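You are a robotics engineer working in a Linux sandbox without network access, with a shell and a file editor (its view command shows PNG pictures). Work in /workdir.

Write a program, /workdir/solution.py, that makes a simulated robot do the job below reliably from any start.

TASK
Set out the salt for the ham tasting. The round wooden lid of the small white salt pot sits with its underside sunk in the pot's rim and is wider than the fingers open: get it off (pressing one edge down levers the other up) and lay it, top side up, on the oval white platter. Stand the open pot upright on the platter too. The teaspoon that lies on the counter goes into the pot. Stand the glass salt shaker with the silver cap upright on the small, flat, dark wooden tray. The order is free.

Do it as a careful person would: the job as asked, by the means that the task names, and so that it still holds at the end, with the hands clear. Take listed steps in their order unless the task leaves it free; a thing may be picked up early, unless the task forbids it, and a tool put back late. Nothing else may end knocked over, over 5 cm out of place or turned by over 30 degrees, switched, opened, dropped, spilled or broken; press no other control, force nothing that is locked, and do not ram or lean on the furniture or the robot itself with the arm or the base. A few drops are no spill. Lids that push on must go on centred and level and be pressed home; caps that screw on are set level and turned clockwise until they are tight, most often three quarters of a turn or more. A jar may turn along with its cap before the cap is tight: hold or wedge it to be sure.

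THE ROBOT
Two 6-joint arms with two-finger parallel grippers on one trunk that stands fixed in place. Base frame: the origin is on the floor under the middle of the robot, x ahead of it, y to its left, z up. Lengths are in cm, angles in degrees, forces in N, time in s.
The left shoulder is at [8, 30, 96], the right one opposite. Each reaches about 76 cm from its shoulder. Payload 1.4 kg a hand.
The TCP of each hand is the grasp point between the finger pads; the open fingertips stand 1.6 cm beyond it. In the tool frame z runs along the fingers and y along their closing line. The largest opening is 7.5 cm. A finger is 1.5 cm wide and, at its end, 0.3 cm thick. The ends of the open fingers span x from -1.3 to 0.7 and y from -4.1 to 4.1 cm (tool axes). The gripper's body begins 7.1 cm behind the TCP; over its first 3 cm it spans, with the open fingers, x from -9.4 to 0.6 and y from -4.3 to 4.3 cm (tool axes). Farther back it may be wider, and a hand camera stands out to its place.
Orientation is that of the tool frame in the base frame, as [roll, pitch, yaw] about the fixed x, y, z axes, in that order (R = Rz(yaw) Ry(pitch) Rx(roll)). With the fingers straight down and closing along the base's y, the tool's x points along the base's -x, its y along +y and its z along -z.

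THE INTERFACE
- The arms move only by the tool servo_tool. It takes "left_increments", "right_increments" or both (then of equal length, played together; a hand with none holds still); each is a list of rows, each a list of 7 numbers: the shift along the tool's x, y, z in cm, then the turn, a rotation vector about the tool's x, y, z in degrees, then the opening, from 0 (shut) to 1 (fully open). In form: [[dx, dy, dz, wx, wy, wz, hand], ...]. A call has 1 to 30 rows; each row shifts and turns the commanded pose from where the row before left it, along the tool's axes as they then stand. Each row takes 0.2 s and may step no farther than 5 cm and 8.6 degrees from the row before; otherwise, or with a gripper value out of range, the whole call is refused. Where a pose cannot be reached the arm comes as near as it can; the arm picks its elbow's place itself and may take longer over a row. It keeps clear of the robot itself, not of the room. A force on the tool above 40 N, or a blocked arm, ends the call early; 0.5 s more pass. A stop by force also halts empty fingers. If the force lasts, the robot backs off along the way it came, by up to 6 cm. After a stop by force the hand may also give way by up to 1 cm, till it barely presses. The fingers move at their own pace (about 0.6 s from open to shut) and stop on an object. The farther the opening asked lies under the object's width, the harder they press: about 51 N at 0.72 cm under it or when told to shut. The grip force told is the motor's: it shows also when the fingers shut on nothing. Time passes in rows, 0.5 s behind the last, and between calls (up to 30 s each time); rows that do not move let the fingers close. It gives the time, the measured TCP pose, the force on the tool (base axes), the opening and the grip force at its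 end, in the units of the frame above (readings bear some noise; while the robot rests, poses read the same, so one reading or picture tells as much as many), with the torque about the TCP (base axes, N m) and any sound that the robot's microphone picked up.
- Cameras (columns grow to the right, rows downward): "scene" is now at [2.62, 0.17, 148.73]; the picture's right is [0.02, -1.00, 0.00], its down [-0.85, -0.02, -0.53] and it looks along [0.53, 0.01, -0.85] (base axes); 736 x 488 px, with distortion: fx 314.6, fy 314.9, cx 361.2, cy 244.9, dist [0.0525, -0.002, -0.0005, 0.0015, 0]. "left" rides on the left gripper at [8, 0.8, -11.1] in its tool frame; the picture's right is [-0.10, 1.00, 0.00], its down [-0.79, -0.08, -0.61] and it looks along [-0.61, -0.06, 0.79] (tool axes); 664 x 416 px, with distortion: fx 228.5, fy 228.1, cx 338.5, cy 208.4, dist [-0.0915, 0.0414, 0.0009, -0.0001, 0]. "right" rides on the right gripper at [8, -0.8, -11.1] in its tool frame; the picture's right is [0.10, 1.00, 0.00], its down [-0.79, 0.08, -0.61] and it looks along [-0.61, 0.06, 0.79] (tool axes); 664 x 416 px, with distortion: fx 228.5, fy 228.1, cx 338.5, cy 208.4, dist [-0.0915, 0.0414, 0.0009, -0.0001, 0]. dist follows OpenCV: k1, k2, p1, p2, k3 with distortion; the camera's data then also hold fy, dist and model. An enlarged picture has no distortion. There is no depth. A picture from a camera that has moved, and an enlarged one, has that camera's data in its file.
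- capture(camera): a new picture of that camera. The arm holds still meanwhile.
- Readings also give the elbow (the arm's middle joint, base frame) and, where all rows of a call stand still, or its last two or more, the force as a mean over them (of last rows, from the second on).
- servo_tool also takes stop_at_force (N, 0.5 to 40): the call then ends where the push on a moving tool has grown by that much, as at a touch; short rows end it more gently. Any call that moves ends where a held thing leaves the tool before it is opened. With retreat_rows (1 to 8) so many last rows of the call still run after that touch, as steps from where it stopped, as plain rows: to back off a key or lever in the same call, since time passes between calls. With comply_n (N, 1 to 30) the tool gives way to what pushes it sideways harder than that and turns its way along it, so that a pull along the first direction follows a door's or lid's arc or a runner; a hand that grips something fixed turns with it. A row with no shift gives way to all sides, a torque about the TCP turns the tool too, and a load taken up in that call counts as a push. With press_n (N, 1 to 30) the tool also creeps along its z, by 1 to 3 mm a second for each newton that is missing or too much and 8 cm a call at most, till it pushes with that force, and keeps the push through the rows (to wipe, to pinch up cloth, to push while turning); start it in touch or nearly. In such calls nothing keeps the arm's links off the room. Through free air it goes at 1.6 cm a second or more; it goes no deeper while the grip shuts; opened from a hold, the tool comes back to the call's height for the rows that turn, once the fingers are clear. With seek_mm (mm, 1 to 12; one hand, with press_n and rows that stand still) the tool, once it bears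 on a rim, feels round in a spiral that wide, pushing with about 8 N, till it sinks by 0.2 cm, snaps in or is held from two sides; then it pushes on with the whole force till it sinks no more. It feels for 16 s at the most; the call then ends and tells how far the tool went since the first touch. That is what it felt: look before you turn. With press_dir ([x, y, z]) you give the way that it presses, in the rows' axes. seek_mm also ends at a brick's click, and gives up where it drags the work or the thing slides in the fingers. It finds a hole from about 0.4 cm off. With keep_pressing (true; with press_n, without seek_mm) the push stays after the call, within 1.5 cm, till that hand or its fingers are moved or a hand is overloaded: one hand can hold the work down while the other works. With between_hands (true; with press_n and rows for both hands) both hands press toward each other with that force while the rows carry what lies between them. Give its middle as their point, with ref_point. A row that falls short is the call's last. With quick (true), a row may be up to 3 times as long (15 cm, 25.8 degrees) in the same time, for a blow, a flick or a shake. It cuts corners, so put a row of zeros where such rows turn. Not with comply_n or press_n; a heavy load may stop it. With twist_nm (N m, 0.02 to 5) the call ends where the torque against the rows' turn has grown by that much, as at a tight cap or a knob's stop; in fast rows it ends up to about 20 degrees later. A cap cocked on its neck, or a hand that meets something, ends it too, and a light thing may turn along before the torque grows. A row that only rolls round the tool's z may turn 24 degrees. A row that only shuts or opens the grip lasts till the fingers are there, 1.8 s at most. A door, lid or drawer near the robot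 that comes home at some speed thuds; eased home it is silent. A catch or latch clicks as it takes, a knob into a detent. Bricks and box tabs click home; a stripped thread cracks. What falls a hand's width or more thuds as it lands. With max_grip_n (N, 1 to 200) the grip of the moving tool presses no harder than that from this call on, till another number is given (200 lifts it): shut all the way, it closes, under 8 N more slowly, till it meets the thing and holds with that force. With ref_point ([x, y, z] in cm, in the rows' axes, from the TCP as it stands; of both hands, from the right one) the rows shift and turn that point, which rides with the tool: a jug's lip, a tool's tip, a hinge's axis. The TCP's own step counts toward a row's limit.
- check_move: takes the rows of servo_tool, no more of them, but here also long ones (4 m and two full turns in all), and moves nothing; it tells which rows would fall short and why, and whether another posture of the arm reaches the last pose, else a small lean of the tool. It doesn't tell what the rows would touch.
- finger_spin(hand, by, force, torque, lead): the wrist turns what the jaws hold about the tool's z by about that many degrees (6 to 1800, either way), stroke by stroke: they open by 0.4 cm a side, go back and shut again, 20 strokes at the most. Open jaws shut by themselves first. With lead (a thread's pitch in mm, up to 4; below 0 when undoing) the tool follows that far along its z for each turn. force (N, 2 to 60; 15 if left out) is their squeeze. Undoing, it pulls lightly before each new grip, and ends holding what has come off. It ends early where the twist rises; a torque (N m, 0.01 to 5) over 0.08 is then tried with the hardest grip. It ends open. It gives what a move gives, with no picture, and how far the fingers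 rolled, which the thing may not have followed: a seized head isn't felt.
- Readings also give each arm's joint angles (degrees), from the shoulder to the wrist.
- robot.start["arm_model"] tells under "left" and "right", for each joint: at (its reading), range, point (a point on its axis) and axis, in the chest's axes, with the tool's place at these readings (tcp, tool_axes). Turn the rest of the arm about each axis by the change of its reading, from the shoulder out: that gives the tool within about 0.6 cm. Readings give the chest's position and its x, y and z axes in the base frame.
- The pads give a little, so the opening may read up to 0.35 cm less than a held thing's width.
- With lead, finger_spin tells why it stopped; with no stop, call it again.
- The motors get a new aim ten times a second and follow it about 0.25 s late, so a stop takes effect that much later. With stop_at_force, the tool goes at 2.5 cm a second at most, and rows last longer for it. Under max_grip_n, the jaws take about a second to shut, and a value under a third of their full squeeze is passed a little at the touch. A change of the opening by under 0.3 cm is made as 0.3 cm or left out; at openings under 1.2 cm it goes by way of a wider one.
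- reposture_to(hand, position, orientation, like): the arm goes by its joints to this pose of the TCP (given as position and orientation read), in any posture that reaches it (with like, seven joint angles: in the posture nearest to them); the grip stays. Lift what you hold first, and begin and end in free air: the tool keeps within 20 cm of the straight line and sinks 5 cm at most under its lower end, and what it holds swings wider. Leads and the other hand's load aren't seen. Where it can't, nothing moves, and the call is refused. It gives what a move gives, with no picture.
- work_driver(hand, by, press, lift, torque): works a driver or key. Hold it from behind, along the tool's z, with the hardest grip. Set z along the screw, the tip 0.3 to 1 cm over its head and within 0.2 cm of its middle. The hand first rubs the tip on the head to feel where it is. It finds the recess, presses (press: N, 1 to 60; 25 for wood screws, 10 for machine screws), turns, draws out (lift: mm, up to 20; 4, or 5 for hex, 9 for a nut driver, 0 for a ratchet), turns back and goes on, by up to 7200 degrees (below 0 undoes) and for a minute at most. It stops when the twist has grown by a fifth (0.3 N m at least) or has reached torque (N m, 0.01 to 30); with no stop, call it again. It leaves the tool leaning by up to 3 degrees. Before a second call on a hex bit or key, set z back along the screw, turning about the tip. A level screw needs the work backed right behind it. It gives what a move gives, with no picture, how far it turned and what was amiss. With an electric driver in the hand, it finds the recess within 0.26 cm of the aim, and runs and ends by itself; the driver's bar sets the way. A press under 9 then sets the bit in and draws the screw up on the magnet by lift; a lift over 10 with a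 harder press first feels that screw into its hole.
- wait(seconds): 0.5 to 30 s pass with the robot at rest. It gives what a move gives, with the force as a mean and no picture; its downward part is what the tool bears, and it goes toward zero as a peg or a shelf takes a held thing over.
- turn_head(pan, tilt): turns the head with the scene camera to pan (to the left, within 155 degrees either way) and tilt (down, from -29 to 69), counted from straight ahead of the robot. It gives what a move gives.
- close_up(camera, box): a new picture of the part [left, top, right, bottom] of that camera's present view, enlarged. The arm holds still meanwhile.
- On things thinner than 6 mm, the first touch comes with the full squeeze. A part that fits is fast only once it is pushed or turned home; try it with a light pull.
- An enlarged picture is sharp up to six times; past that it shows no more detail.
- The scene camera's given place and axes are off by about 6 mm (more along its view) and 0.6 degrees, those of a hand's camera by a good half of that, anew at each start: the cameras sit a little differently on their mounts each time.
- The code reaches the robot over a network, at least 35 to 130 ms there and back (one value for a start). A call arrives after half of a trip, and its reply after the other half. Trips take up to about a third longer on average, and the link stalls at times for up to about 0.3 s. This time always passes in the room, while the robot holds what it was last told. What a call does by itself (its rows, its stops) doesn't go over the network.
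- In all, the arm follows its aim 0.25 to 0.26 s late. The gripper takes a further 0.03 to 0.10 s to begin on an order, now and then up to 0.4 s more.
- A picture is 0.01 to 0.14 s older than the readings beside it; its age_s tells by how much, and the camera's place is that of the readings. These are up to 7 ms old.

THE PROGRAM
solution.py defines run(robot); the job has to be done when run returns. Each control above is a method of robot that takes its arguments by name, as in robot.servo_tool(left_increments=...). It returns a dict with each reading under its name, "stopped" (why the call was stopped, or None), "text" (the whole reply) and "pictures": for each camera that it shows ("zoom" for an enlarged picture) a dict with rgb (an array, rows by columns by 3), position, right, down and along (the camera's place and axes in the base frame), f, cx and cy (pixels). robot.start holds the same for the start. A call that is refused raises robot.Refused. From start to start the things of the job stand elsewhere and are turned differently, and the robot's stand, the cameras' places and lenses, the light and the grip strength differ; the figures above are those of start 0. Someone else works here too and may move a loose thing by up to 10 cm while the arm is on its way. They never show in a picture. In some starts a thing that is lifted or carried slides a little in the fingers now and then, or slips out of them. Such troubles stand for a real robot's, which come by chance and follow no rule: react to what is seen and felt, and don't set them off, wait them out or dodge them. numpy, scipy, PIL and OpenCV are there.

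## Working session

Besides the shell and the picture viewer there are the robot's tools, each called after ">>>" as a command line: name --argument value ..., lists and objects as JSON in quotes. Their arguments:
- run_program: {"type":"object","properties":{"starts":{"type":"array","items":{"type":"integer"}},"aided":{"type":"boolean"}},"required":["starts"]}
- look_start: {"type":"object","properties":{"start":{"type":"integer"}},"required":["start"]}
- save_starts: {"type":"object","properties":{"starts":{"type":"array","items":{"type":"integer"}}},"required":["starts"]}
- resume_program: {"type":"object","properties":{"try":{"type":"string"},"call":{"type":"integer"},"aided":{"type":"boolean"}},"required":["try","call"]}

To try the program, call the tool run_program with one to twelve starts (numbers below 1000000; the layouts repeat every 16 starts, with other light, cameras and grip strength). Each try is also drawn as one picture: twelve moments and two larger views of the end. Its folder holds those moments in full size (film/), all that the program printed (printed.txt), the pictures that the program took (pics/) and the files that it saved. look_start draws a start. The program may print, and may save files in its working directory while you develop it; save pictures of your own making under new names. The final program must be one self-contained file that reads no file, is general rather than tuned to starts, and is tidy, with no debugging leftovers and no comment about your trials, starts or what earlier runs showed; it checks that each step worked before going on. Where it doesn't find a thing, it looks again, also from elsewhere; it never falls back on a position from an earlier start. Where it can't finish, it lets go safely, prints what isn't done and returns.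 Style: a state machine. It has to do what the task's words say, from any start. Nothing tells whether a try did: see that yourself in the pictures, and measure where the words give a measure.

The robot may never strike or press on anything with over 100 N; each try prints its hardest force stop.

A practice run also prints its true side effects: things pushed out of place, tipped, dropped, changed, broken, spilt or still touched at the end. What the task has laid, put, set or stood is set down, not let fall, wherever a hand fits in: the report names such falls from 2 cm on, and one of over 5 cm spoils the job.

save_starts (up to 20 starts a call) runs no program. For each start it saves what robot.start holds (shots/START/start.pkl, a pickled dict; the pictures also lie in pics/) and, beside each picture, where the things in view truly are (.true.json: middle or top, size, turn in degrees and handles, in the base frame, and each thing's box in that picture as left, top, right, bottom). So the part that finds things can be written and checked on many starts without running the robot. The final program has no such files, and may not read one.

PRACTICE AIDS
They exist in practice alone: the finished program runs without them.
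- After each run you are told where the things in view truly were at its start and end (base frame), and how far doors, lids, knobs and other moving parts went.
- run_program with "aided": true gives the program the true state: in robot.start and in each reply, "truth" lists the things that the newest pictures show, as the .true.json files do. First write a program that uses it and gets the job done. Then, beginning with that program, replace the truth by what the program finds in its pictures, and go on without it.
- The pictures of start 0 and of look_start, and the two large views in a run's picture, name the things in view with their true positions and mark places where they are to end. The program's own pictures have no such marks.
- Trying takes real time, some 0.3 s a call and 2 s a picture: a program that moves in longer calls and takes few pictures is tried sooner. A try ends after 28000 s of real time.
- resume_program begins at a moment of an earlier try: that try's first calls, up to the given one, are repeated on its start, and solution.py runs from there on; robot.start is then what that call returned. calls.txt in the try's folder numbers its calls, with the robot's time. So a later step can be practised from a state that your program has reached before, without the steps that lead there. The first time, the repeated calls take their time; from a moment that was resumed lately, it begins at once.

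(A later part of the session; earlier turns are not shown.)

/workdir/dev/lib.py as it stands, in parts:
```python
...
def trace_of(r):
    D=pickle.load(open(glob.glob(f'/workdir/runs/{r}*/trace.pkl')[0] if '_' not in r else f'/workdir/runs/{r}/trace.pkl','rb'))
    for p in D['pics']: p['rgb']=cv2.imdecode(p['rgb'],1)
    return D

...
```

View /tmp/a.png

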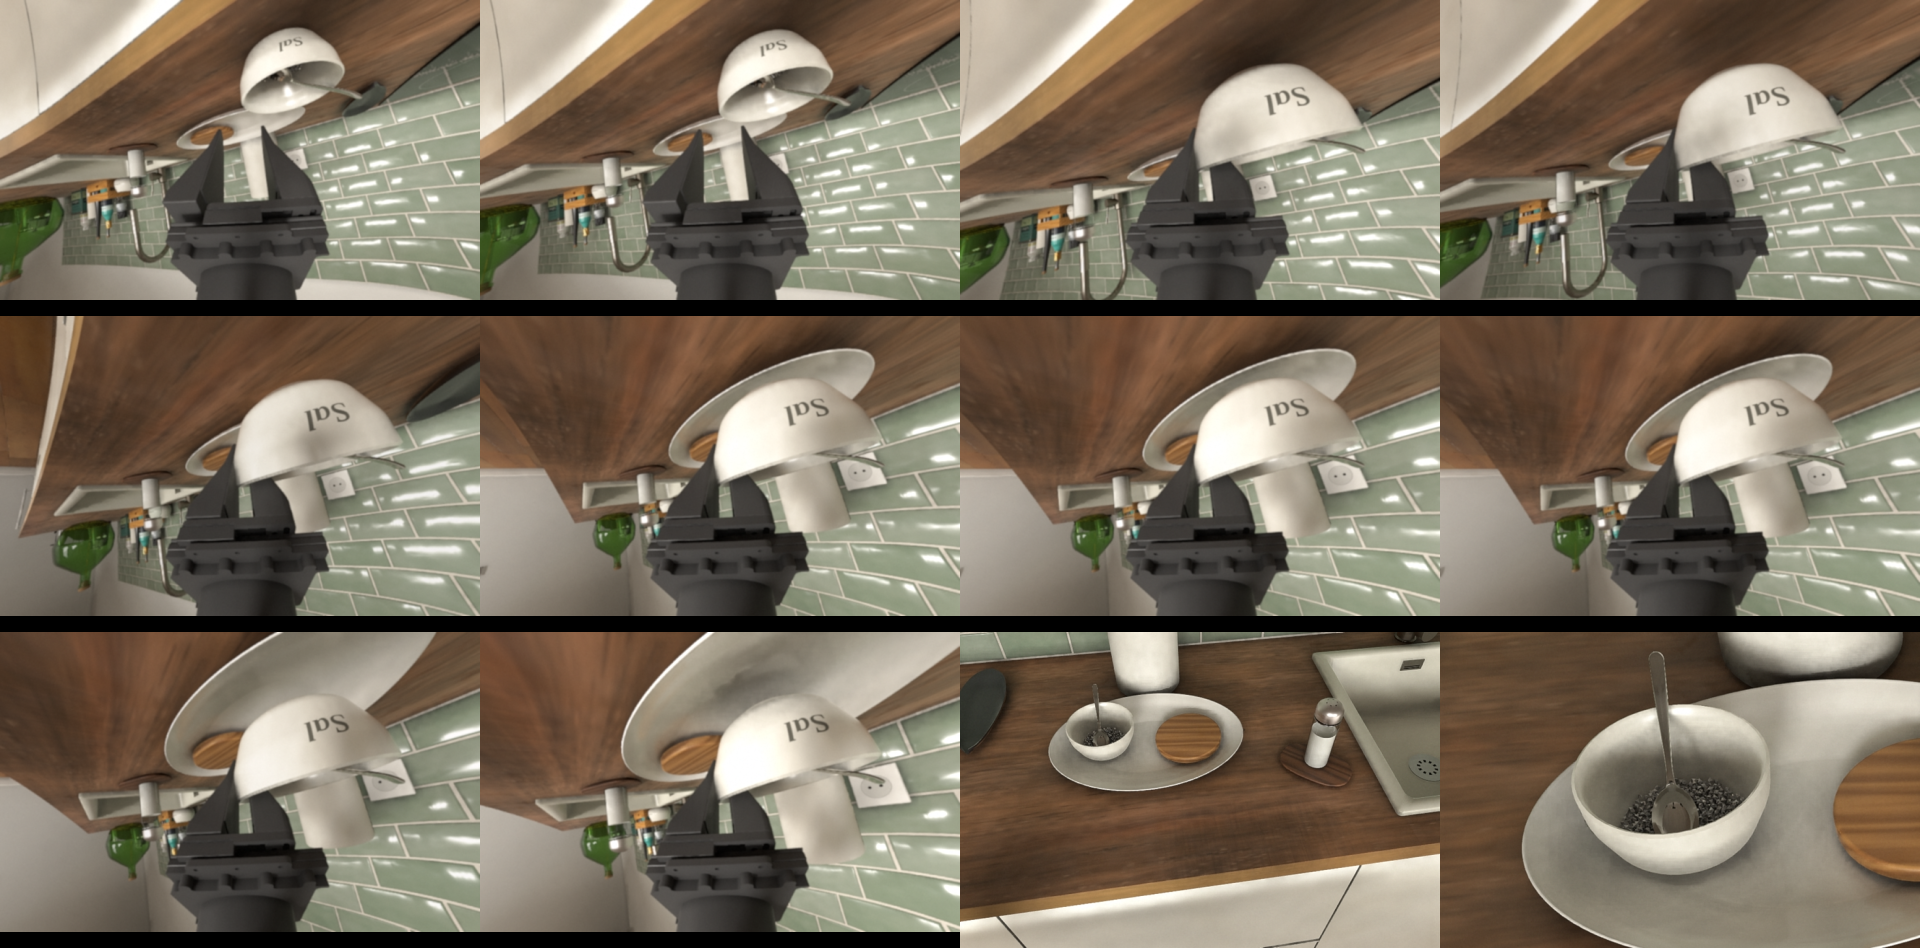

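>>> resume_program --try "033_start114" --call 129 --aided true

```text
start 114: the program ran to its end; ended at 301 s after 55 calls; force stops 0; side effects: none; picture: runs/035_start114/film.png
truly, at the start (base frame, cm): salt bowl lid middle [41.9, 17.0, 96.4], turned -90.0 degrees; serving platter middle [61.4, 0.0, 91.4], turned -90.0 degrees; teaspoon middle [39.1, -1.6, 90.7], turned -59.0 degrees; salt bowl middle [41.9, 17.0, 93.0], turned -90.0 degrees; salt shaker middle [45.1, -14.2, 96.1], turned -83.0 degrees; mill tray middle [51.8, -29.4, 90.4], turned -128.0 degrees; hob four zone key middle [40.8, 58.8, 90.6], slid to -0.0 (shut 0.0, open 0.2); hob three zone key middle [40.8, 62.8, 90.6], slid to -0.0 (shut 0.0, open 0.2); salt shaker cap middle [45.1, -14.2, 102.6], turned -83.0 degrees
truly, at the end (base frame, cm): salt bowl lid middle [61.1, -7.4, 91.7], turned -98.0 degrees; serving platter middle [61.3, 0.2, 91.4], turned -88.0 degrees; teaspoon middle [62.8, 7.3, 95.5], turned -142.0 degrees; salt bowl middle [60.6, 5.6, 93.6], turned -115.0 degrees; salt shaker middle [52.6, -29.6, 97.0], turned -104.0 degrees; mill tray middle [51.9, -29.4, 90.4], turned -128.0 degrees; hob four zone key middle [40.8, 58.8, 90.6], slid to -0.0 (shut 0.0, open 0.2); hob three zone key middle [40.8, 62.8, 90.6], slid to -0.0 (shut 0.0, open 0.2); hob two zone key middle [40.8, 66.8, 90.6], slid to -0.0 (shut 0.0, open 0.2); hob one zone key middle [40.8, 70.8, 90.6], slid to -0.0 (shut 0.0, open 0.2); salt shaker cap middle [52.6, -29.6, 103.5], turned -104.0 degrees
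truly, parts that move: hob four zone key slides from 0 (shut) to 2 (open) mm: -0 at the start, -0 to -0 on the way, -0 at the end; hob three zone key slides from 0 (shut) to 2 (open) mm: -0 at the start, -0 to -0 on the way, -0 at the end; linen top drawer slides from 0 (shut) to 410 (open) mm: 0 at the start, 0 to 0 on the way, 0 at the end; hob two zone key slides from 0 (shut) to 2 (open) mm: -0 at the start, -0 to -0 on the way, -0 at the end; hob one zone key slides from 0 (shut) to 2 (open) mm: -0 at the start, -0 to -0 on the way, -0 at the end; hob plus key slides from 0 (shut) to 2 (open) mm: -0 at the start, -0 to -0 on the way, -0 at the end; hob minus key slides from 0 (shut) to 2 (open) mm: -0 at the start, -0 to -0 on the way, -0 at the end
```

```bash
cd /workdir/runs; d=$(ls -d 035*); grep -v '^$' $d/printed.txt | cut -c1-200 | head -30; cd ../dev; cat > /tmp/t.py <<'E'
import sys,time; sys.path.insert(0,'/workdir/dev')
from lib import *
D=trace_of('035')
for i,c in enumerate(D['calls']):
    if i>len(D['calls'])-22 and c[0]=='servo_tool':
        r=c[2]; print(i+1,len(c[1].get('left_increments',[])),r['left_position'],r['left_joint angles'],r['left_finger_gap'],c[3]['salt bowl']['centre'],c[3]['salt bowl'].get('tilt'),[ (k,r[k]) for k in r if 'reach' in k])
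E
python /tmp/t.py
```

```text
survey t221 c12 plat 0.96 plat 1.00 shak 0.88 pot 0.38- pot 0.79 lid 1.00 spoo 0.38- tray 0.81 dipp 0.87 | err 0.7 0.6 0.5 0.9 1.0/-2 0.9
      bowl [42.  16.9 93. ] t0 |  lid [61.1 -7.4 91.7] t3 | poon [43.6 19.5 95. ] t29 | aker [ 52.6 -29.6  97. ] t0 | tray [ 51.9 -29.4  90.4] t0 | tter [61.3  0.2 91.4] t0
  sight pot t239 c14 q0.96 d [-0.7   0.51 -0.3 ] rot [1. 1. 0.] gap 3.60 bowl [42.  16.9 93. ] t0
  sight pot t242 c17 q0.95 d [ 0.04  0.08 -0.04] rot [-0.  0.  0.] gap 3.60 bowl [42.  16.9 93. ] t0
  held pot t256 c29 q0.90 d [-0.27 -0.23  0.2 ] rot [ 2. -1.  1.] gap 0.85 -> [42.4 16.7 94.6] t4 bowl [41.4 16.8 94.6] t5
  held pot t259 c31 q0.87 d [ 0.01 -0.01  0.02] rot [ 0. -0. -0.] gap 0.85 -> [41.6 17.1 96.8] t4 bowl [40.6 17.3 96.8] t5
  held pot t261 c33 q0.82 d [ 0.03 -0.02 -0.03] rot [-1.  1.  0.] gap 0.85 -> [46.8 13.7 98.2] t5 bowl [45.8 13.9 98.2] t5
  held pot t264 c35 q0.73 d [-0.05 -0.02 -0.12] rot [-0.  1. -0.] gap 0.85 -> [52.4 10.6 98.7] t6 bowl [51.6 10.9 98.6] t4
  held pot t265 c37 q0.76 d [-0.   -0.01 -0.02] rot [ 1. -1. -1.] gap 0.82 -> [53.4 10.1 98.3] t5 bowl [52.7 10.3 98.2] t3
  sight platter t265 c37 q1.00 d [ 0.09 -0.18  0.11] rot [-1.  1.  0.] gap 0.82 tter [61.3  0.2 91.4] t0
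  held pot t268 c39 q0.62 d [-0.1  -0.01 -0.07] rot [ 1. -0. -1.] gap 0.82 -> [56.   8.4 98.3] t5 bowl [55.5  8.8 98.2] t3
  held pot t271 c41 q0.65 d [ 0.09 -0.01  0.2 ] rot [-0. -1.  1.] gap 0.82 -> [59.5  6.2 96. ] t4 bowl [58.9  6.7 95.9] t3
survey t293 c55 plat 0.99 shak 0.89 pot 0.38- pot 0.79 lid 1.00 spoo 0.49- tray 0.84 dipp 0.86 | err 0.7 0.6 0.5 0.9 1.2/-4 0.7
      bowl [60.6  5.6 93.6] t0 |  lid [61.1 -7.4 91.7] t3 | poon [62.8  7.3 95.5] t30 | aker [ 52.6 -29.6  97. ] t0 | tray [ 51.9 -29.4  90.4] t0 | tter [61.3  0.2 91.4] t0
The salt is set out.
36 1 [49.67, 6.72, 98.85] [28.1, 23.3, 0.0, 80.5, 37.4, 85.8, -16.7] 0.82 [52.7, 10.3, 98.2] 3 []
38 8 [52.39, 4.97, 98.87] [28.4, 31.0, 0.0, 69.3, 40.6, 85.9, -16.6] 0.82 [55.5, 8.8, 98.2] 3 []
40 8 [55.73, 2.84, 96.74] [28.6, 41.8, 0.0, 56.6, 42.4, 85.7, -16.1] 0.82 [58.9, 6.7, 95.9] 3 []
42 1 [56.44, 2.09, 96.34] [28.9, 44.6, 0.0, 52.7, 43.2, 85.8, -15.3] 0.82 [59.6, 6.0, 95.5] 3 []
43 1 [56.54, 2.0, 96.51] [29.1, 46.5, 0.0, 48.5, 46.4, 86.4, -15.4] 0.82 [59.7, 5.9, 95.7] 4 []
44 3 [56.49, 1.97, 94.89] [29.2, 46.4, 0.0, 52.3, 43.3, 86.5, -15.4] 0.82 [59.6, 5.9, 94.1] 4 []
45 1 [56.59, 1.97, 94.69] [29.2, 46.3, 0.0, 53.1, 42.2, 86.5, -15.4] 0.82 [59.8, 5.8, 93.8] 4 []
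46 3 [56.93, 1.85, 94.57] [29.1, 46.2, 0.0, 53.9, 40.6, 86.6, -15.6] 0.82 [60.1, 5.7, 93.8] 3 []
47 3 [57.18, 1.95, 94.51] [29.0, 45.8, 0.0, 55.1, 39.0, 86.8, -15.7] 0.82 [60.3, 5.7, 93.7] 2 []
48 3 [57.26, 1.81, 94.42] [29.1, 45.6, 0.0, 55.9, 38.0, 87.0, -15.8] 0.82 [60.4, 5.6, 93.7] 2 []
49 3 [57.46, 1.8, 94.33] [29.1, 45.5, 0.0, 56.6, 36.8, 87.1, -15.9] 0.82 [60.6, 5.6, 93.7] 1 []
50 3 [57.48, 1.81, 94.29] [29.1, 45.1, 0.0, 57.5, 35.9, 87.2, -16.0] 0.82 [60.6, 5.6, 93.7] 1 []
51 7 [57.44, 1.78, 94.24] [29.1, 45.1, 0.0, 57.5, 36.0, 87.2, -16.0] 3.62 [60.6, 5.6, 93.6] 0 []
52 10 [55.66, 3.11, 101.51] [28.9, 39.7, 0.0, 50.6, 47.4, 87.1, -16.6] 3.62 [60.6, 5.6, 93.6] 0 []
53 28 [18.6, 48.29, 109.6] [-55.6, -37.3, 0.0, 111.5, 59.7, 89.6, -0.3] 7.5 [60.6, 5.6, 93.6] 0 []
```

```bash
cat > /workdir/solution.py <<'E'
def run(robot):
    s=robot.start
    print({k:s[k] for k in s if k.startswith('left_') or 'reach' in k or k=='stopped'})
    r=robot.capture(camera='scene')
    print([t for t in r['truth'] if t['name']=='salt bowl'])
E
```

```text
(no output)
```

>>> resume_program --try "033_start114" --call 173 --aided true

```text
start 114: the program ran to its end; ended at 272 s after 1 calls; force stops 0; side effects: salt bowl is still touched; picture: runs/036_start114/film.png
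truly, at the start (base frame, cm): salt bowl lid middle [41.9, 17.0, 96.4], turned -90.0 degrees; serving platter middle [61.4, 0.0, 91.4], turned -90.0 degrees; teaspoon middle [39.1, -1.6, 90.7], turned -59.0 degrees; salt bowl middle [41.9, 17.0, 93.0], turned -90.0 degrees; salt shaker middle [45.1, -14.2, 96.1], turned -83.0 degrees; mill tray middle [51.8, -29.4, 90.4], turned -128.0 degrees; hob four zone key middle [40.8, 58.8, 90.6], slid to -0.0 (shut 0.0, open 0.2); hob three zone key middle [40.8, 62.8, 90.6], slid to -0.0 (shut 0.0, open 0.2); salt shaker cap middle [45.1, -14.2, 102.6], turned -83.0 degrees
truly, at the end (base frame, cm): salt bowl lid middle [61.1, -7.4, 91.7], turned -98.0 degrees; serving platter middle [61.3, 0.2, 91.4], turned -88.0 degrees; salt bowl middle [60.0, 5.6, 93.9], turned -115.0 degrees; salt shaker middle [52.6, -29.6, 97.0], turned -104.0 degrees; mill tray middle [51.9, -29.4, 90.4], turned -128.0 degrees; big kitchen roll middle [81.9, -1.0, 101.4], turned -90.0 degrees; salt shaker cap middle [52.6, -29.6, 103.5], turned -104.0 degrees; linen top drawer middle [51.9, -3.5, 58.0], slid to 0.0 (shut 0.0, open 41.0); spoon rest middle [76.3, 33.5, 91.0], turned -90.0 degrees
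truly, parts that move: hob four zone key slides from 0 (shut) to 2 (open) mm: -0 at the start, -0 to -0 on the way, -0 at the end; hob three zone key slides from 0 (shut) to 2 (open) mm: -0 at the start, -0 to -0 on the way, -0 at the end; hob two zone key slides from 0 (shut) to 2 (open) mm: -0 at the start, -0 to -0 on the way, -0 at the end; hob one zone key slides from 0 (shut) to 2 (open) mm: -0 at the start, -0 to -0 on the way, -0 at the end; hob plus key slides from 0 (shut) to 2 (open) mm: -0 at the start, -0 to -0 on the way, -0 at the end; linen top drawer slides from 0 (shut) to 410 (open) mm: 0 at the start, 0 to 0 on the way, 0 at the end
{'stopped': None, 'left_position': [56.73, 1.78, 94.42], 'left_orientation': [164.6, 44.2, 126.3], 'left_wrist_force': [5.4, -2.9, -0.3], 'left_torque': [-0.09, 0.2, 0.0], 'left_finger_gap': 0.8, 'left_grasp_force': 60.2, 'left_joint angles': [29.9, 38.6, 0.0, 70.9, 24.2, 88.4, -16.8], 'left_elbow': [21.99, 20.79, 116.59]}
[{'name': 'salt bowl', 'centre': [60.0, 5.6, 93.9], 'size': [12.0, 11.7, 6.0], 'yaw': -115.0, 'tilt': 5, 'foot_top_z': [90.3, 97.5]}]
```

>>> resume_program --try "033_start114" --call 175 --aided true

```text
start 114: the program ran to its end; ended at 275 s after 1 calls; force stops 0; side effects: none; picture: runs/037_start114/film.png
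truly, at the start (base frame, cm): salt bowl lid middle [41.9, 17.0, 96.4], turned -90.0 degrees; serving platter middle [61.4, 0.0, 91.4], turned -90.0 degrees; teaspoon middle [39.1, -1.6, 90.7], turned -59.0 degrees; salt bowl middle [41.9, 17.0, 93.0], turned -90.0 degrees; salt shaker middle [45.1, -14.2, 96.1], turned -83.0 degrees; mill tray middle [51.8, -29.4, 90.4], turned -128.0 degrees; hob four zone key middle [40.8, 58.8, 90.6], slid to -0.0 (shut 0.0, open 0.2); hob three zone key middle [40.8, 62.8, 90.6], slid to -0.0 (shut 0.0, open 0.2); salt shaker cap middle [45.1, -14.2, 102.6], turned -83.0 degrees
truly, at the end (base frame, cm): salt bowl lid middle [61.1, -7.4, 91.7], turned -98.0 degrees; serving platter middle [61.3, 0.2, 91.4], turned -88.0 degrees; teaspoon middle [62.5, 7.1, 95.5], turned -143.0 degrees; salt bowl middle [60.3, 5.5, 93.6], turned -115.0 degrees; salt shaker middle [52.6, -29.6, 97.0], turned -104.0 degrees; mill tray middle [51.9, -29.4, 90.4], turned -128.0 degrees; big kitchen roll middle [81.9, -1.0, 101.4], turned -90.0 degrees; salt shaker cap middle [52.6, -29.6, 103.5], turned -104.0 degrees; spoon rest middle [76.3, 33.5, 91.0], turned -90.0 degrees; linen top drawer middle [51.9, -3.5, 58.0], slid to 0.0 (shut 0.0, open 41.0)
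truly, parts that move: hob four zone key slides from 0 (shut) to 2 (open) mm: -0 at the start, -0 to -0 on the way, -0 at the end; hob three zone key slides from 0 (shut) to 2 (open) mm: -0 at the start, -0 to -0 on the way, -0 at the end; linen top drawer slides from 0 (shut) to 410 (open) mm: 0 at the start, 0 to 0 on the way, 0 at the end
{'stopped': None, 'left_position': [57.46, 1.56, 94.97], 'left_orientation': [162.2, 46.3, 124.6], 'left_wrist_force': [5.2, -2.9, 0.2], 'left_mean force': [6.27, -3.77, 0.41], 'left_torque': [-0.01, 0.09, 0.0], 'left_finger_gap': 3.6, 'left_grasp_force': 0.0, 'left_joint angles': [29.9, 38.4, 0.0, 71.6, 21.2, 88.8, -17.3], 'left_elbow': [21.91, 20.79, 116.71]}
[{'name': 'salt bowl', 'centre': [60.3, 5.5, 93.6], 'size': [12.0, 11.7, 6.0], 'yaw': -115.0, 'tilt': 0, 'foot_top_z': [90.6, 96.7]}]
```

```bash
grep -h -B1 -A1 'out of reach' /workdir/runs/021_start47/printed.txt /workdir/runs/023_start44/printed.txt | cut -c1-220; cat > /workdir/solution.py <<'E'
def run(robot):
    print(robot.start['text'][:900])
    r=robot.servo_tool(left_increments=[[0,0,0,0,0,0,0.48]]*7,max_grip_n=200)
    print(r['text'][:1100]); print([k for k in r if 'reach' in k])
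    r=robot.servo_tool(left_increments=[[0,0,0,0,0,0,0.48]]*3)
    print(r['text'][:500]); print([k for k in r if 'reach' in k])
E
```

```text
  sight platter t228 c141 q0.93 d [ 0.63 -0.21  0.32] rot [-1. -2.  0.] gap 0.88 tter [69.5 15.7 91.4] t0
withdraw: the left arm stopped: left hand out of reach, approached as far as the arm can
  setback t250 c157 tcp [68.73 27.86 95.  ] lag [0. 0. 0.] gap 3.58 bowl [68.5 21.6 93.6] t0
--
left_elbow: [27.79, 29.9, 113.52]
left hand out of reach, approached as far as the arm can: row 2 (row 2: the arm can't take that pose from this posture; short by 0.4 cm and 0.0 degrees)
right_position: [30.72, -30.26, 88.46]
```

>>> resume_program --try "033_start114" --call 174

```text
start 114: the program ran to its end; ended at 277 s after 2 calls; force stops 0; side effects: none; picture: runs/038_start114/film.png
truly, at the start (base frame, cm): salt bowl lid middle [41.9, 17.0, 96.4], turned -90.0 degrees; serving platter middle [61.4, 0.0, 91.4], turned -90.0 degrees; teaspoon middle [39.1, -1.6, 90.7], turned -59.0 degrees; salt bowl middle [41.9, 17.0, 93.0], turned -90.0 degrees; salt shaker middle [45.1, -14.2, 96.1], turned -83.0 degrees; mill tray middle [51.8, -29.4, 90.4], turned -128.0 degrees; hob four zone key middle [40.8, 58.8, 90.6], slid to -0.0 (shut 0.0, open 0.2); hob three zone key middle [40.8, 62.8, 90.6], slid to -0.0 (shut 0.0, open 0.2); salt shaker cap middle [45.1, -14.2, 102.6], turned -83.0 degrees
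truly, at the end (base frame, cm): salt bowl lid middle [61.1, -7.4, 91.7], turned -98.0 degrees; serving platter middle [61.3, 0.2, 91.4], turned -88.0 degrees; teaspoon middle [62.5, 7.1, 95.5], turned -143.0 degrees; salt bowl middle [60.3, 5.5, 93.6], turned -115.0 degrees; salt shaker middle [52.6, -29.6, 97.0], turned -104.0 degrees; mill tray middle [51.9, -29.4, 90.4], turned -128.0 degrees; big kitchen roll middle [81.9, -1.0, 101.4], turned -90.0 degrees; salt shaker cap middle [52.6, -29.6, 103.5], turned -104.0 degrees; spoon rest middle [76.3, 33.5, 91.0], turned -90.0 degrees; linen top drawer middle [51.9, -3.5, 58.0], slid to 0.0 (shut 0.0, open 41.0)
truly, parts that move: hob four zone key slides from 0 (shut) to 2 (open) mm: -0 at the start, -0 to -0 on the way, -0 at the end; hob three zone key slides from 0 (shut) to 2 (open) mm: -0 at the start, -0 to -0 on the way, -0 at the end; linen top drawer slides from 0 (shut) to 410 (open) mm: 0 at the start, 0 to 0 on the way, 0 at the end
time_s: 273.0
left_position: [56.84, 1.74, 94.41]
left_orientation: [164.1, 44.7, 126.0]
left_wrist_force: [4.9, -2.7, 0.3]
left_torque: [-0.03, 0.21, 0.02]
left_finger_gap: 0.8
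left_grasp_force: 60.2
left_joint angles: [29.9, 38.5, 0.0, 71.5, 23.2, 88.5, -16.9]
left_elbow: [21.99, 20.79, 116.69]
right_position: [18.62, -47.66, 109.73]
right_orientation: [-180.0, 46.2, 125.4]
right_wrist_force: [-0.1, 0.1, -0.3]
right_torque: [0.01, -0.01, 0.01]
right_finger_gap: 7.5
right_grasp_force: 0.0
right_joint angles: [-54.4, -38.3, 0.0, 111.5, 60.5, 90.2, 0.2]
right_elbow: [-2.4, -18.31, 116.68]
left joints allow a turn about the tool's z of: [100.0, -140.0]
chest position: [-0.01, -0.02, 96.0]
chest axes: [[1.0, 0.0, 0.0], [0.0, 1.0, 0.0], [0.0, 0.0, 1.0]]
head pan, tilt: [-8.8, 48.0]
time_s: 275.2
left_position: [57.46, 1.58, 94.97]
left_orientation: [162.2, 46.3, 124.6]
left_wrist_force: [5.9, -3.4, 0.7]
left_mean force: [6.4, -3.5, 0.33]
left_torque: [-0.04, 0.12, 0.03]
left_finger_gap: 3.6
left_grasp_force: 0.0
left_joint angles: [29.9, 38.4, 0.0, 71.6, 21.2, 88.8, -17.3]
left_elbow: [21.89, 20.8, 116.72]
right_position: [18.62, -47.66, 109.73]
right_orientation: [-180.0, 46.2, 125.4]
right_wrist_force: [-0.5, 0.1, 1.2]
right_mean force: [-0.29, -0.15, 0.33]
right_torque: [-0.01, 0.0, 0.03]
right_finger_gap: 7.5
right_grasp_force: 0.1
right_joint angles: [-54.4, -38.3, 0.0, 111.5, 60.5, 90.2, 0.2]
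right_elbow: [-2.4, -18.31, 116.68]
left joints allow a turn about the tool's z of: [100.0, -140.0]
chest position: [-0.01, -0.02, 96.0]
chest axes: [[1.0, 0.0, 0.0], [0.0, 1.0, 0.0], [0.0, 0.0, 1.0]]
head pan, tilt: [-8.8, 48.0]
[]
time_s: 276.5
left_position: [57.46, 1.58, 94.98]
left_orientation: [162.2, 46.3, 124.6]
left_wrist_force: [6.6, -2.4, 0.6]
left_mean force: [5.9, -3.3, 0.33]
left_torque: [0.0, 0.12, 0.02]
left_finger_gap: 3.6
left_grasp_force: 0.1
left_joint angles: [29.9, 38.3, 0.0, 71.6, 21.2, 88.8, -17.3]
left_elbow: [21.89, 20.8, 116.72]
right_position: [18.62, -47.66, 109.73]
right_orientation: [-180.0, 46.2, 125.4]
right_wrist_force: [0.3, -0.5, 0.7]
right_mean force: [-0.62, -0.12, 0.19]
right_torque: [
[]
```

```bash
cat > /workdir/solution.py <<'E'
def run(robot):
    print([l for l in robot.start['text'].splitlines() if not l.startswith(('right_','chest','head'))]); print(list(robot.start))
E
ls /workdir/runs/033_start114; cat /workdir/runs/033_start114/printed.txt
```

```text
calls.txt
film
film.png
pics
printed.txt
solution.py
withdraw: the left arm stopped: left hand out of reach, approached as far as the arm can
The salt is set out.
```

>>> resume_program --try "033_start114" --call 175

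```text
start 114: the program ran to its end; ended at 275 s after 0 calls; force stops 0; side effects: none; picture: runs/039_start114/film.png
truly, at the start (base frame, cm): salt bowl lid middle [41.9, 17.0, 96.4], turned -90.0 degrees; serving platter middle [61.4, 0.0, 91.4], turned -90.0 degrees; teaspoon middle [39.1, -1.6, 90.7], turned -59.0 degrees; salt bowl middle [41.9, 17.0, 93.0], turned -90.0 degrees; salt shaker middle [45.1, -14.2, 96.1], turned -83.0 degrees; mill tray middle [51.8, -29.4, 90.4], turned -128.0 degrees; hob four zone key middle [40.8, 58.8, 90.6], slid to -0.0 (shut 0.0, open 0.2); hob three zone key middle [40.8, 62.8, 90.6], slid to -0.0 (shut 0.0, open 0.2); salt shaker cap middle [45.1, -14.2, 102.6], turned -83.0 degrees
truly, at the end (base frame, cm): salt bowl lid middle [61.1, -7.4, 91.7], turned -98.0 degrees; serving platter middle [61.3, 0.2, 91.4], turned -88.0 degrees; teaspoon middle [62.5, 7.1, 95.5], turned -143.0 degrees; salt bowl middle [60.3, 5.5, 93.6], turned -115.0 degrees; salt shaker middle [52.6, -29.6, 97.0], turned -104.0 degrees; mill tray middle [51.9, -29.4, 90.4], turned -128.0 degrees; big kitchen roll middle [81.9, -1.0, 101.4], turned -90.0 degrees; salt shaker cap middle [52.6, -29.6, 103.5], turned -104.0 degrees; spoon rest middle [76.3, 33.5, 91.0], turned -90.0 degrees; linen top drawer middle [51.9, -3.5, 58.0], slid to 0.0 (shut 0.0, open 41.0)
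truly, parts that move: hob four zone key slides from 0 (shut) to 2 (open) mm: -0 at the start, -0 to -0 on the way, -0 at the end; hob three zone key slides from 0 (shut) to 2 (open) mm: -0 at the start, -0 to -0 on the way, -0 at the end; linen top drawer slides from 0 (shut) to 410 (open) mm: 0 at the start, 0 to 0 on the way, 0 at the end
['time_s: 275.2', 'left_position: [57.46, 1.56, 94.97]', 'left_orientation: [162.2, 46.3, 124.6]', 'left_wrist_force: [5.2, -2.9, 0.2]', 'left_mean force: [6.27, -3.77, 0.41]', 'left_torque: [-0.01, 0.09, 0.0]', 'left_finger_gap: 3.6', 'left_grasp_force: 0.0', 'left_joint angles: [29.9, 38.4, 0.0, 71.6, 21.2, 88.8, -17.3]', 'left_elbow: [21.91, 20.79, 116.71]', "left joints allow a turn about the tool's z of: [100.0, -140.0]"]
['stopped', 'text', 'time_s', 'left_position', 'left_orientation', 'left_wrist_force', 'left_mean force', 'left_torque', 'left_finger_gap', 'left_grasp_force', 'left_joint angles', 'left_elbow', 'right_position', 'right_orientation', 'right_wrist_force', 'right_mean force', 'right_torque', 'right_finger_gap', 'right_grasp_force', 'right_joint angles', 'right_elbow', "left joints allow a turn about the tool's z of", 'chest position', 'chest axes', 'head pan, tilt', 'pictures', 'arm_model']
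```

```bash
cd /workdir/dev; ls; wc -l src/*; cat src/d_hand.py
```

```text
__pycache__
base.py
brief.sh
build.py
built.py
bundle.py
c1.py
cl.py
ed.py
f1.py
f2.py
f3.py
f4.py
f5.py
h1.py
h10.py
h11.py
h2.py
h3.py
h4.py
h5.py
h6.py
h7.py
h8.py
h9.py
k1.py
k2.py
k3.py
kin0.py
lag.py
last.sh
lib.py
mont.py
p1.py
p2.py
p3.py
p4.py
p5.py
p6.py
p7.py
p8.py
p9.py
probe1.py
pv.py
sh.py
solution_024.py
solution_033.py
src
src_030
stub.sh
t.py
ua.py
v1.py
v2.py
v3.py
v4.py
v5.py
v6.py
v7.py
verdict.py
x.py
   93 src/a_geometry.py
   69 src/b2_shapes.py
  121 src/b_arm.py
  179 src/c_view.py
  187 src/d_hand.py
  264 src/e_plan.py
  165 src/f_head.py
  325 src/g_job.py
 1403 total
# ---------------------------------------------------------------- moving and looking with one arm

MOST_LAG, STRETCH = 4.5, 9.0


class Setback(Exception):
    """A step did not go as planned."""


class Arm:
    """One arm with its camera.

    The soft joints trail the command and their readings are off by up to a few centimetres. The hand's camera
    measures that offset against a known thing; `pose` and `aim` are the reading and the command freed of it.
    """

    def __init__(self, robot, hand):
        self.robot, self.hand = robot, hand
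        self.offset, self.skew, self.droop, self.mounts = np.zeros(3), np.eye(3), 0.0, []
        self.read(robot.start)
        self.command, self.opening = self.reading, self.gap

    def read(self, reply):
        axes = Rotation.from_euler("xyz", reply[self.hand + "_orientation"], degrees=True).as_matrix()
        self.reading = Pose(reply[self.hand + "_position"], axes)
        self.gap = reply[self.hand + "_finger_gap"]

    def as_read(self, pose):
        return Pose(pose.p + self.offset, pose.R @ self.skew)

    def freed(self, pose):
        return Pose(pose.p - self.offset, pose.R @ self.skew.T)

    @property
    def pose(self):
        return self.freed(self.reading)

    @property
    def aim(self):
        return self.freed(self.command)

    @property
    def here(self):
        """Where the hand is, turned as it is aimed."""
        return Pose(self.pose.p, self.aim.R)

    def follow(self, poses, step=1.5, turn=4.0, **options):
        """Moves the aim through the poses."""
        path = between([self.command] + [within_reach(self.hand, self.as_read(pose)) for pose in poses], step, turn)
        path = [self.command] + between([self.command] + [within_reach(self.hand, pose) for pose in path], 4.9, 8.4)
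        rows = [[*map(float, a.R.T @ (b.p - a.p)), *map(float, rotation_vector(a.R.T @ b.R)),
                 float(np.clip(self.opening / FULL_GAP, 0, 1))] for a, b in zip(path, path[1:])]
        for first in range(0, len(rows), 30):
            reply = self.robot.servo_tool(**{self.hand + "_increments": rows[first:first + 30]}, **options)
            self.read(reply)
            self.command = path[min(first + 30, len(rows))]
            trouble = reply["stopped"] or next((key for key in reply if "out of reach" in key), None)
            if trouble:
                self.command = self.reading
                raise Setback(f"the {self.hand} arm stopped: {trouble}")

    def shift(self, offset, step=1.0):
        self.follow([self.aim.moved(offset)], step)

    def settle(self, pose, within=0.2, tries=3):
        """Makes up for sag and friction until the hand is at the pose."""
        for _ in range(tries):
            miss = pose.p - self.pose.p
            aim = Pose(self.aim.p + miss, pose.R)
            if np.linalg.norm(miss) < within or np.linalg.norm(aim.p - pose.p) > MOST_LAG:
                break
            self.follow([aim])

    def go(self, pose, step=1.0, within=0.2):
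        near = np.linalg.norm(pose.p - self.pose.p) < 1.0
        self.follow([Pose(self.aim.p, pose.R) if near else pose.moved(self.droop * UP)], step)
        self.settle(pose, within)

    def bear(self, poses, step, steady=lambda: True):
        """Takes a load through the poses by short stretches, and aims the higher the more the hand droops.

        Gives up, and tells so, where the load is not steady after a stretch.
        """
        path = between([self.here] + poses, step, 3 * step)
        for stretch in np.array_split(path, math.ceil(len(path) * step / STRETCH)):
            for _ in range(3):
                self.follow([pose.moved(self.droop * UP) for pose in stretch], 1.1 * step, 3.3 * step)
                short, stretch = stretch[-1].p[2] - self.pose.p[2], stretch[-1:]
                if short < 0.5 or self.droop >= MOST_LAG:
                    break
                self.droop = min(self.droop + short, MOST_LAG)
            if not steady():
                return False
        return True

    def lower(self, pose, beyond, give=0.6, within=0.25):
        """Lowers the hand onto the pose, or up to so far beyond; tells whether something has borne it."""
        self.go(pose.moved(2.6 * UP), within=within)
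        self.follow([Pose(self.aim.p - 1.5 * UP, pose.R)], 0.5)
        self.shift((pose.p - self.pose.p) * [1, 1, 0] - 0.2 * UP)
        free = self.pose.p[2] - self.aim.p[2]
        while self.pose.p[2] > pose.p[2] - beyond:
            self.shift(-0.4 * UP, 0.2)
            lag = self.pose.p[2] - self.aim.p[2]
            if lag > free + give:
                return True
            free = min(free, lag)
        return False

    def grip(self, opening, force=200):
        """Opens or shuts the fingers and waits for them."""
        self.opening, self.droop = opening, 0.0
        self.follow([self.aim] * 7, max_grip_n=force)

    def travel(self, goal, posts, opening=FULL_GAP):
        """Takes the empty hand to the goal, over whatever stands in between."""
        self.offset, self.skew = np.zeros(3), np.eye(3)
        start, end = (joints_at(self.hand, pose)[0] for pose in (self.aim, within_reach(self.hand, goal)))
        paths = []
        for lifts in sorted(itertools.product((0, 10, 22, 38), repeat=2), key=sum):
            over = [np.maximum(q - [0, lift, 0, 0, 0, 0], JOINT_LOW + 4) for q, lift in zip((start, end), lifts)]
            path = joint_path(self.hand, [start, *over, end]) or [goal]
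            room = np.array([clearance(self.hand, pose, FULL_GAP, posts) for pose in [self.aim] + path])
            index = np.arange(len(room))
            wanted = np.minimum(4.5, np.minimum(room[0] + 0.4 * index, room[-1] + 0.4 * index[::-1]) - 0.3)
            paths.append((np.min(room - wanted), path))
            if paths[-1][0] >= 0:
                break
        self.opening = opening
        self.follow(max(paths, key=lambda entry: entry[0])[1], 4.5, 8.0)

    def carry(self, goal, posts, load, heavy, steady):
        """Takes the load (points in the tool frame) to the goal, no higher than what stands in between asks.

        Tells whether it has got there with the load steady.
        """
        def room(pose):
            points = pose @ load
            return min(clearance(self.hand, pose, self.gap, posts) + allowance + sag, points[:, 2].min() - COUNTER,
                       room_around(points, 0.0, posts))

        start, ways = self.here, []
        step, sag = (1.0, 0.9) if heavy else (1.8, 0.0)
        allowance = np.clip(1.9 - min(clearance(self.hand, pose, self.gap, posts) for pose in (start, goal)), 0, 1.2)
        for height in min(start.p[2], goal.p[2]) + np.arange(0, 20, 0.5):
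            ends = [within_reach(self.hand, pose.moved(max(0.0, height - pose.p[2]) * UP)) for pose in (start, goal)]
            if ways and min(joint_room(self.hand, pose) for pose in ends) < 1:
                break
            path = joint_path(self.hand, [joints_at(self.hand, pose)[0] for pose in ends])
            ways.append((min(room(pose) for pose in ends + path), ends[0], path))
            if ways[-1][0] > 1.7 + sag:
                break
        spare, raised, path = max(ways, key=lambda way: way[0] - 0.01 * way[1].p[2])
        if spare < 0.3:
            raise Setback(f"the {self.hand} arm has no free way for its load")
        if raised.p[2] > start.p[2] + 0.3 and not self.bear([raised], 0.6, steady):
            return False
        if not self.bear(path + [goal], step, steady):
            return False
        self.settle(goal, 0.7)
        return True

    def park(self, posts):
        """Folds the arm away to its side, out of the head's view of the counter."""
        self.travel(pose_at(self.hand, np.array([55.0 * SIDE[self.hand], -38, 112, 60, 0, 0])), posts)

    def look(self):
        """A picture from the hand, without the hand itself; the fingers in it show how the camera is mounted."""
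        view = View(self.robot.capture(camera=self.hand)["pictures"][self.hand])
        view.camera = self.reading.inverse() @ view.camera
        view.hide(PALM, ORIGIN)
        if len(self.mounts) < 5 and self.gap > 3.5 and self.opening > 3.5:
            seen, share = view.find(fingers(self.gap), [ORIGIN], (1, 1, 1), [0.4, 0.4, 0.4, 0, 0, 0], 1)
            if share > 0.75:
                self.mounts.append(seen.p)
        if self.mounts:
            view.camera = view.camera.moved(-np.median(self.mounts, 0))
        view.hide(fingers(self.gap), ORIGIN)
        view.camera = self.pose @ view.camera
        return view

    def align(self, seen, known):
        """Learns the readings' offset from a thing with a known pose and where the hand's camera has seen it."""
        truly = known @ seen.inverse() @ self.pose
        self.offset, self.skew = self.reading.p - truly.p, truly.R.T @ self.reading.R
```

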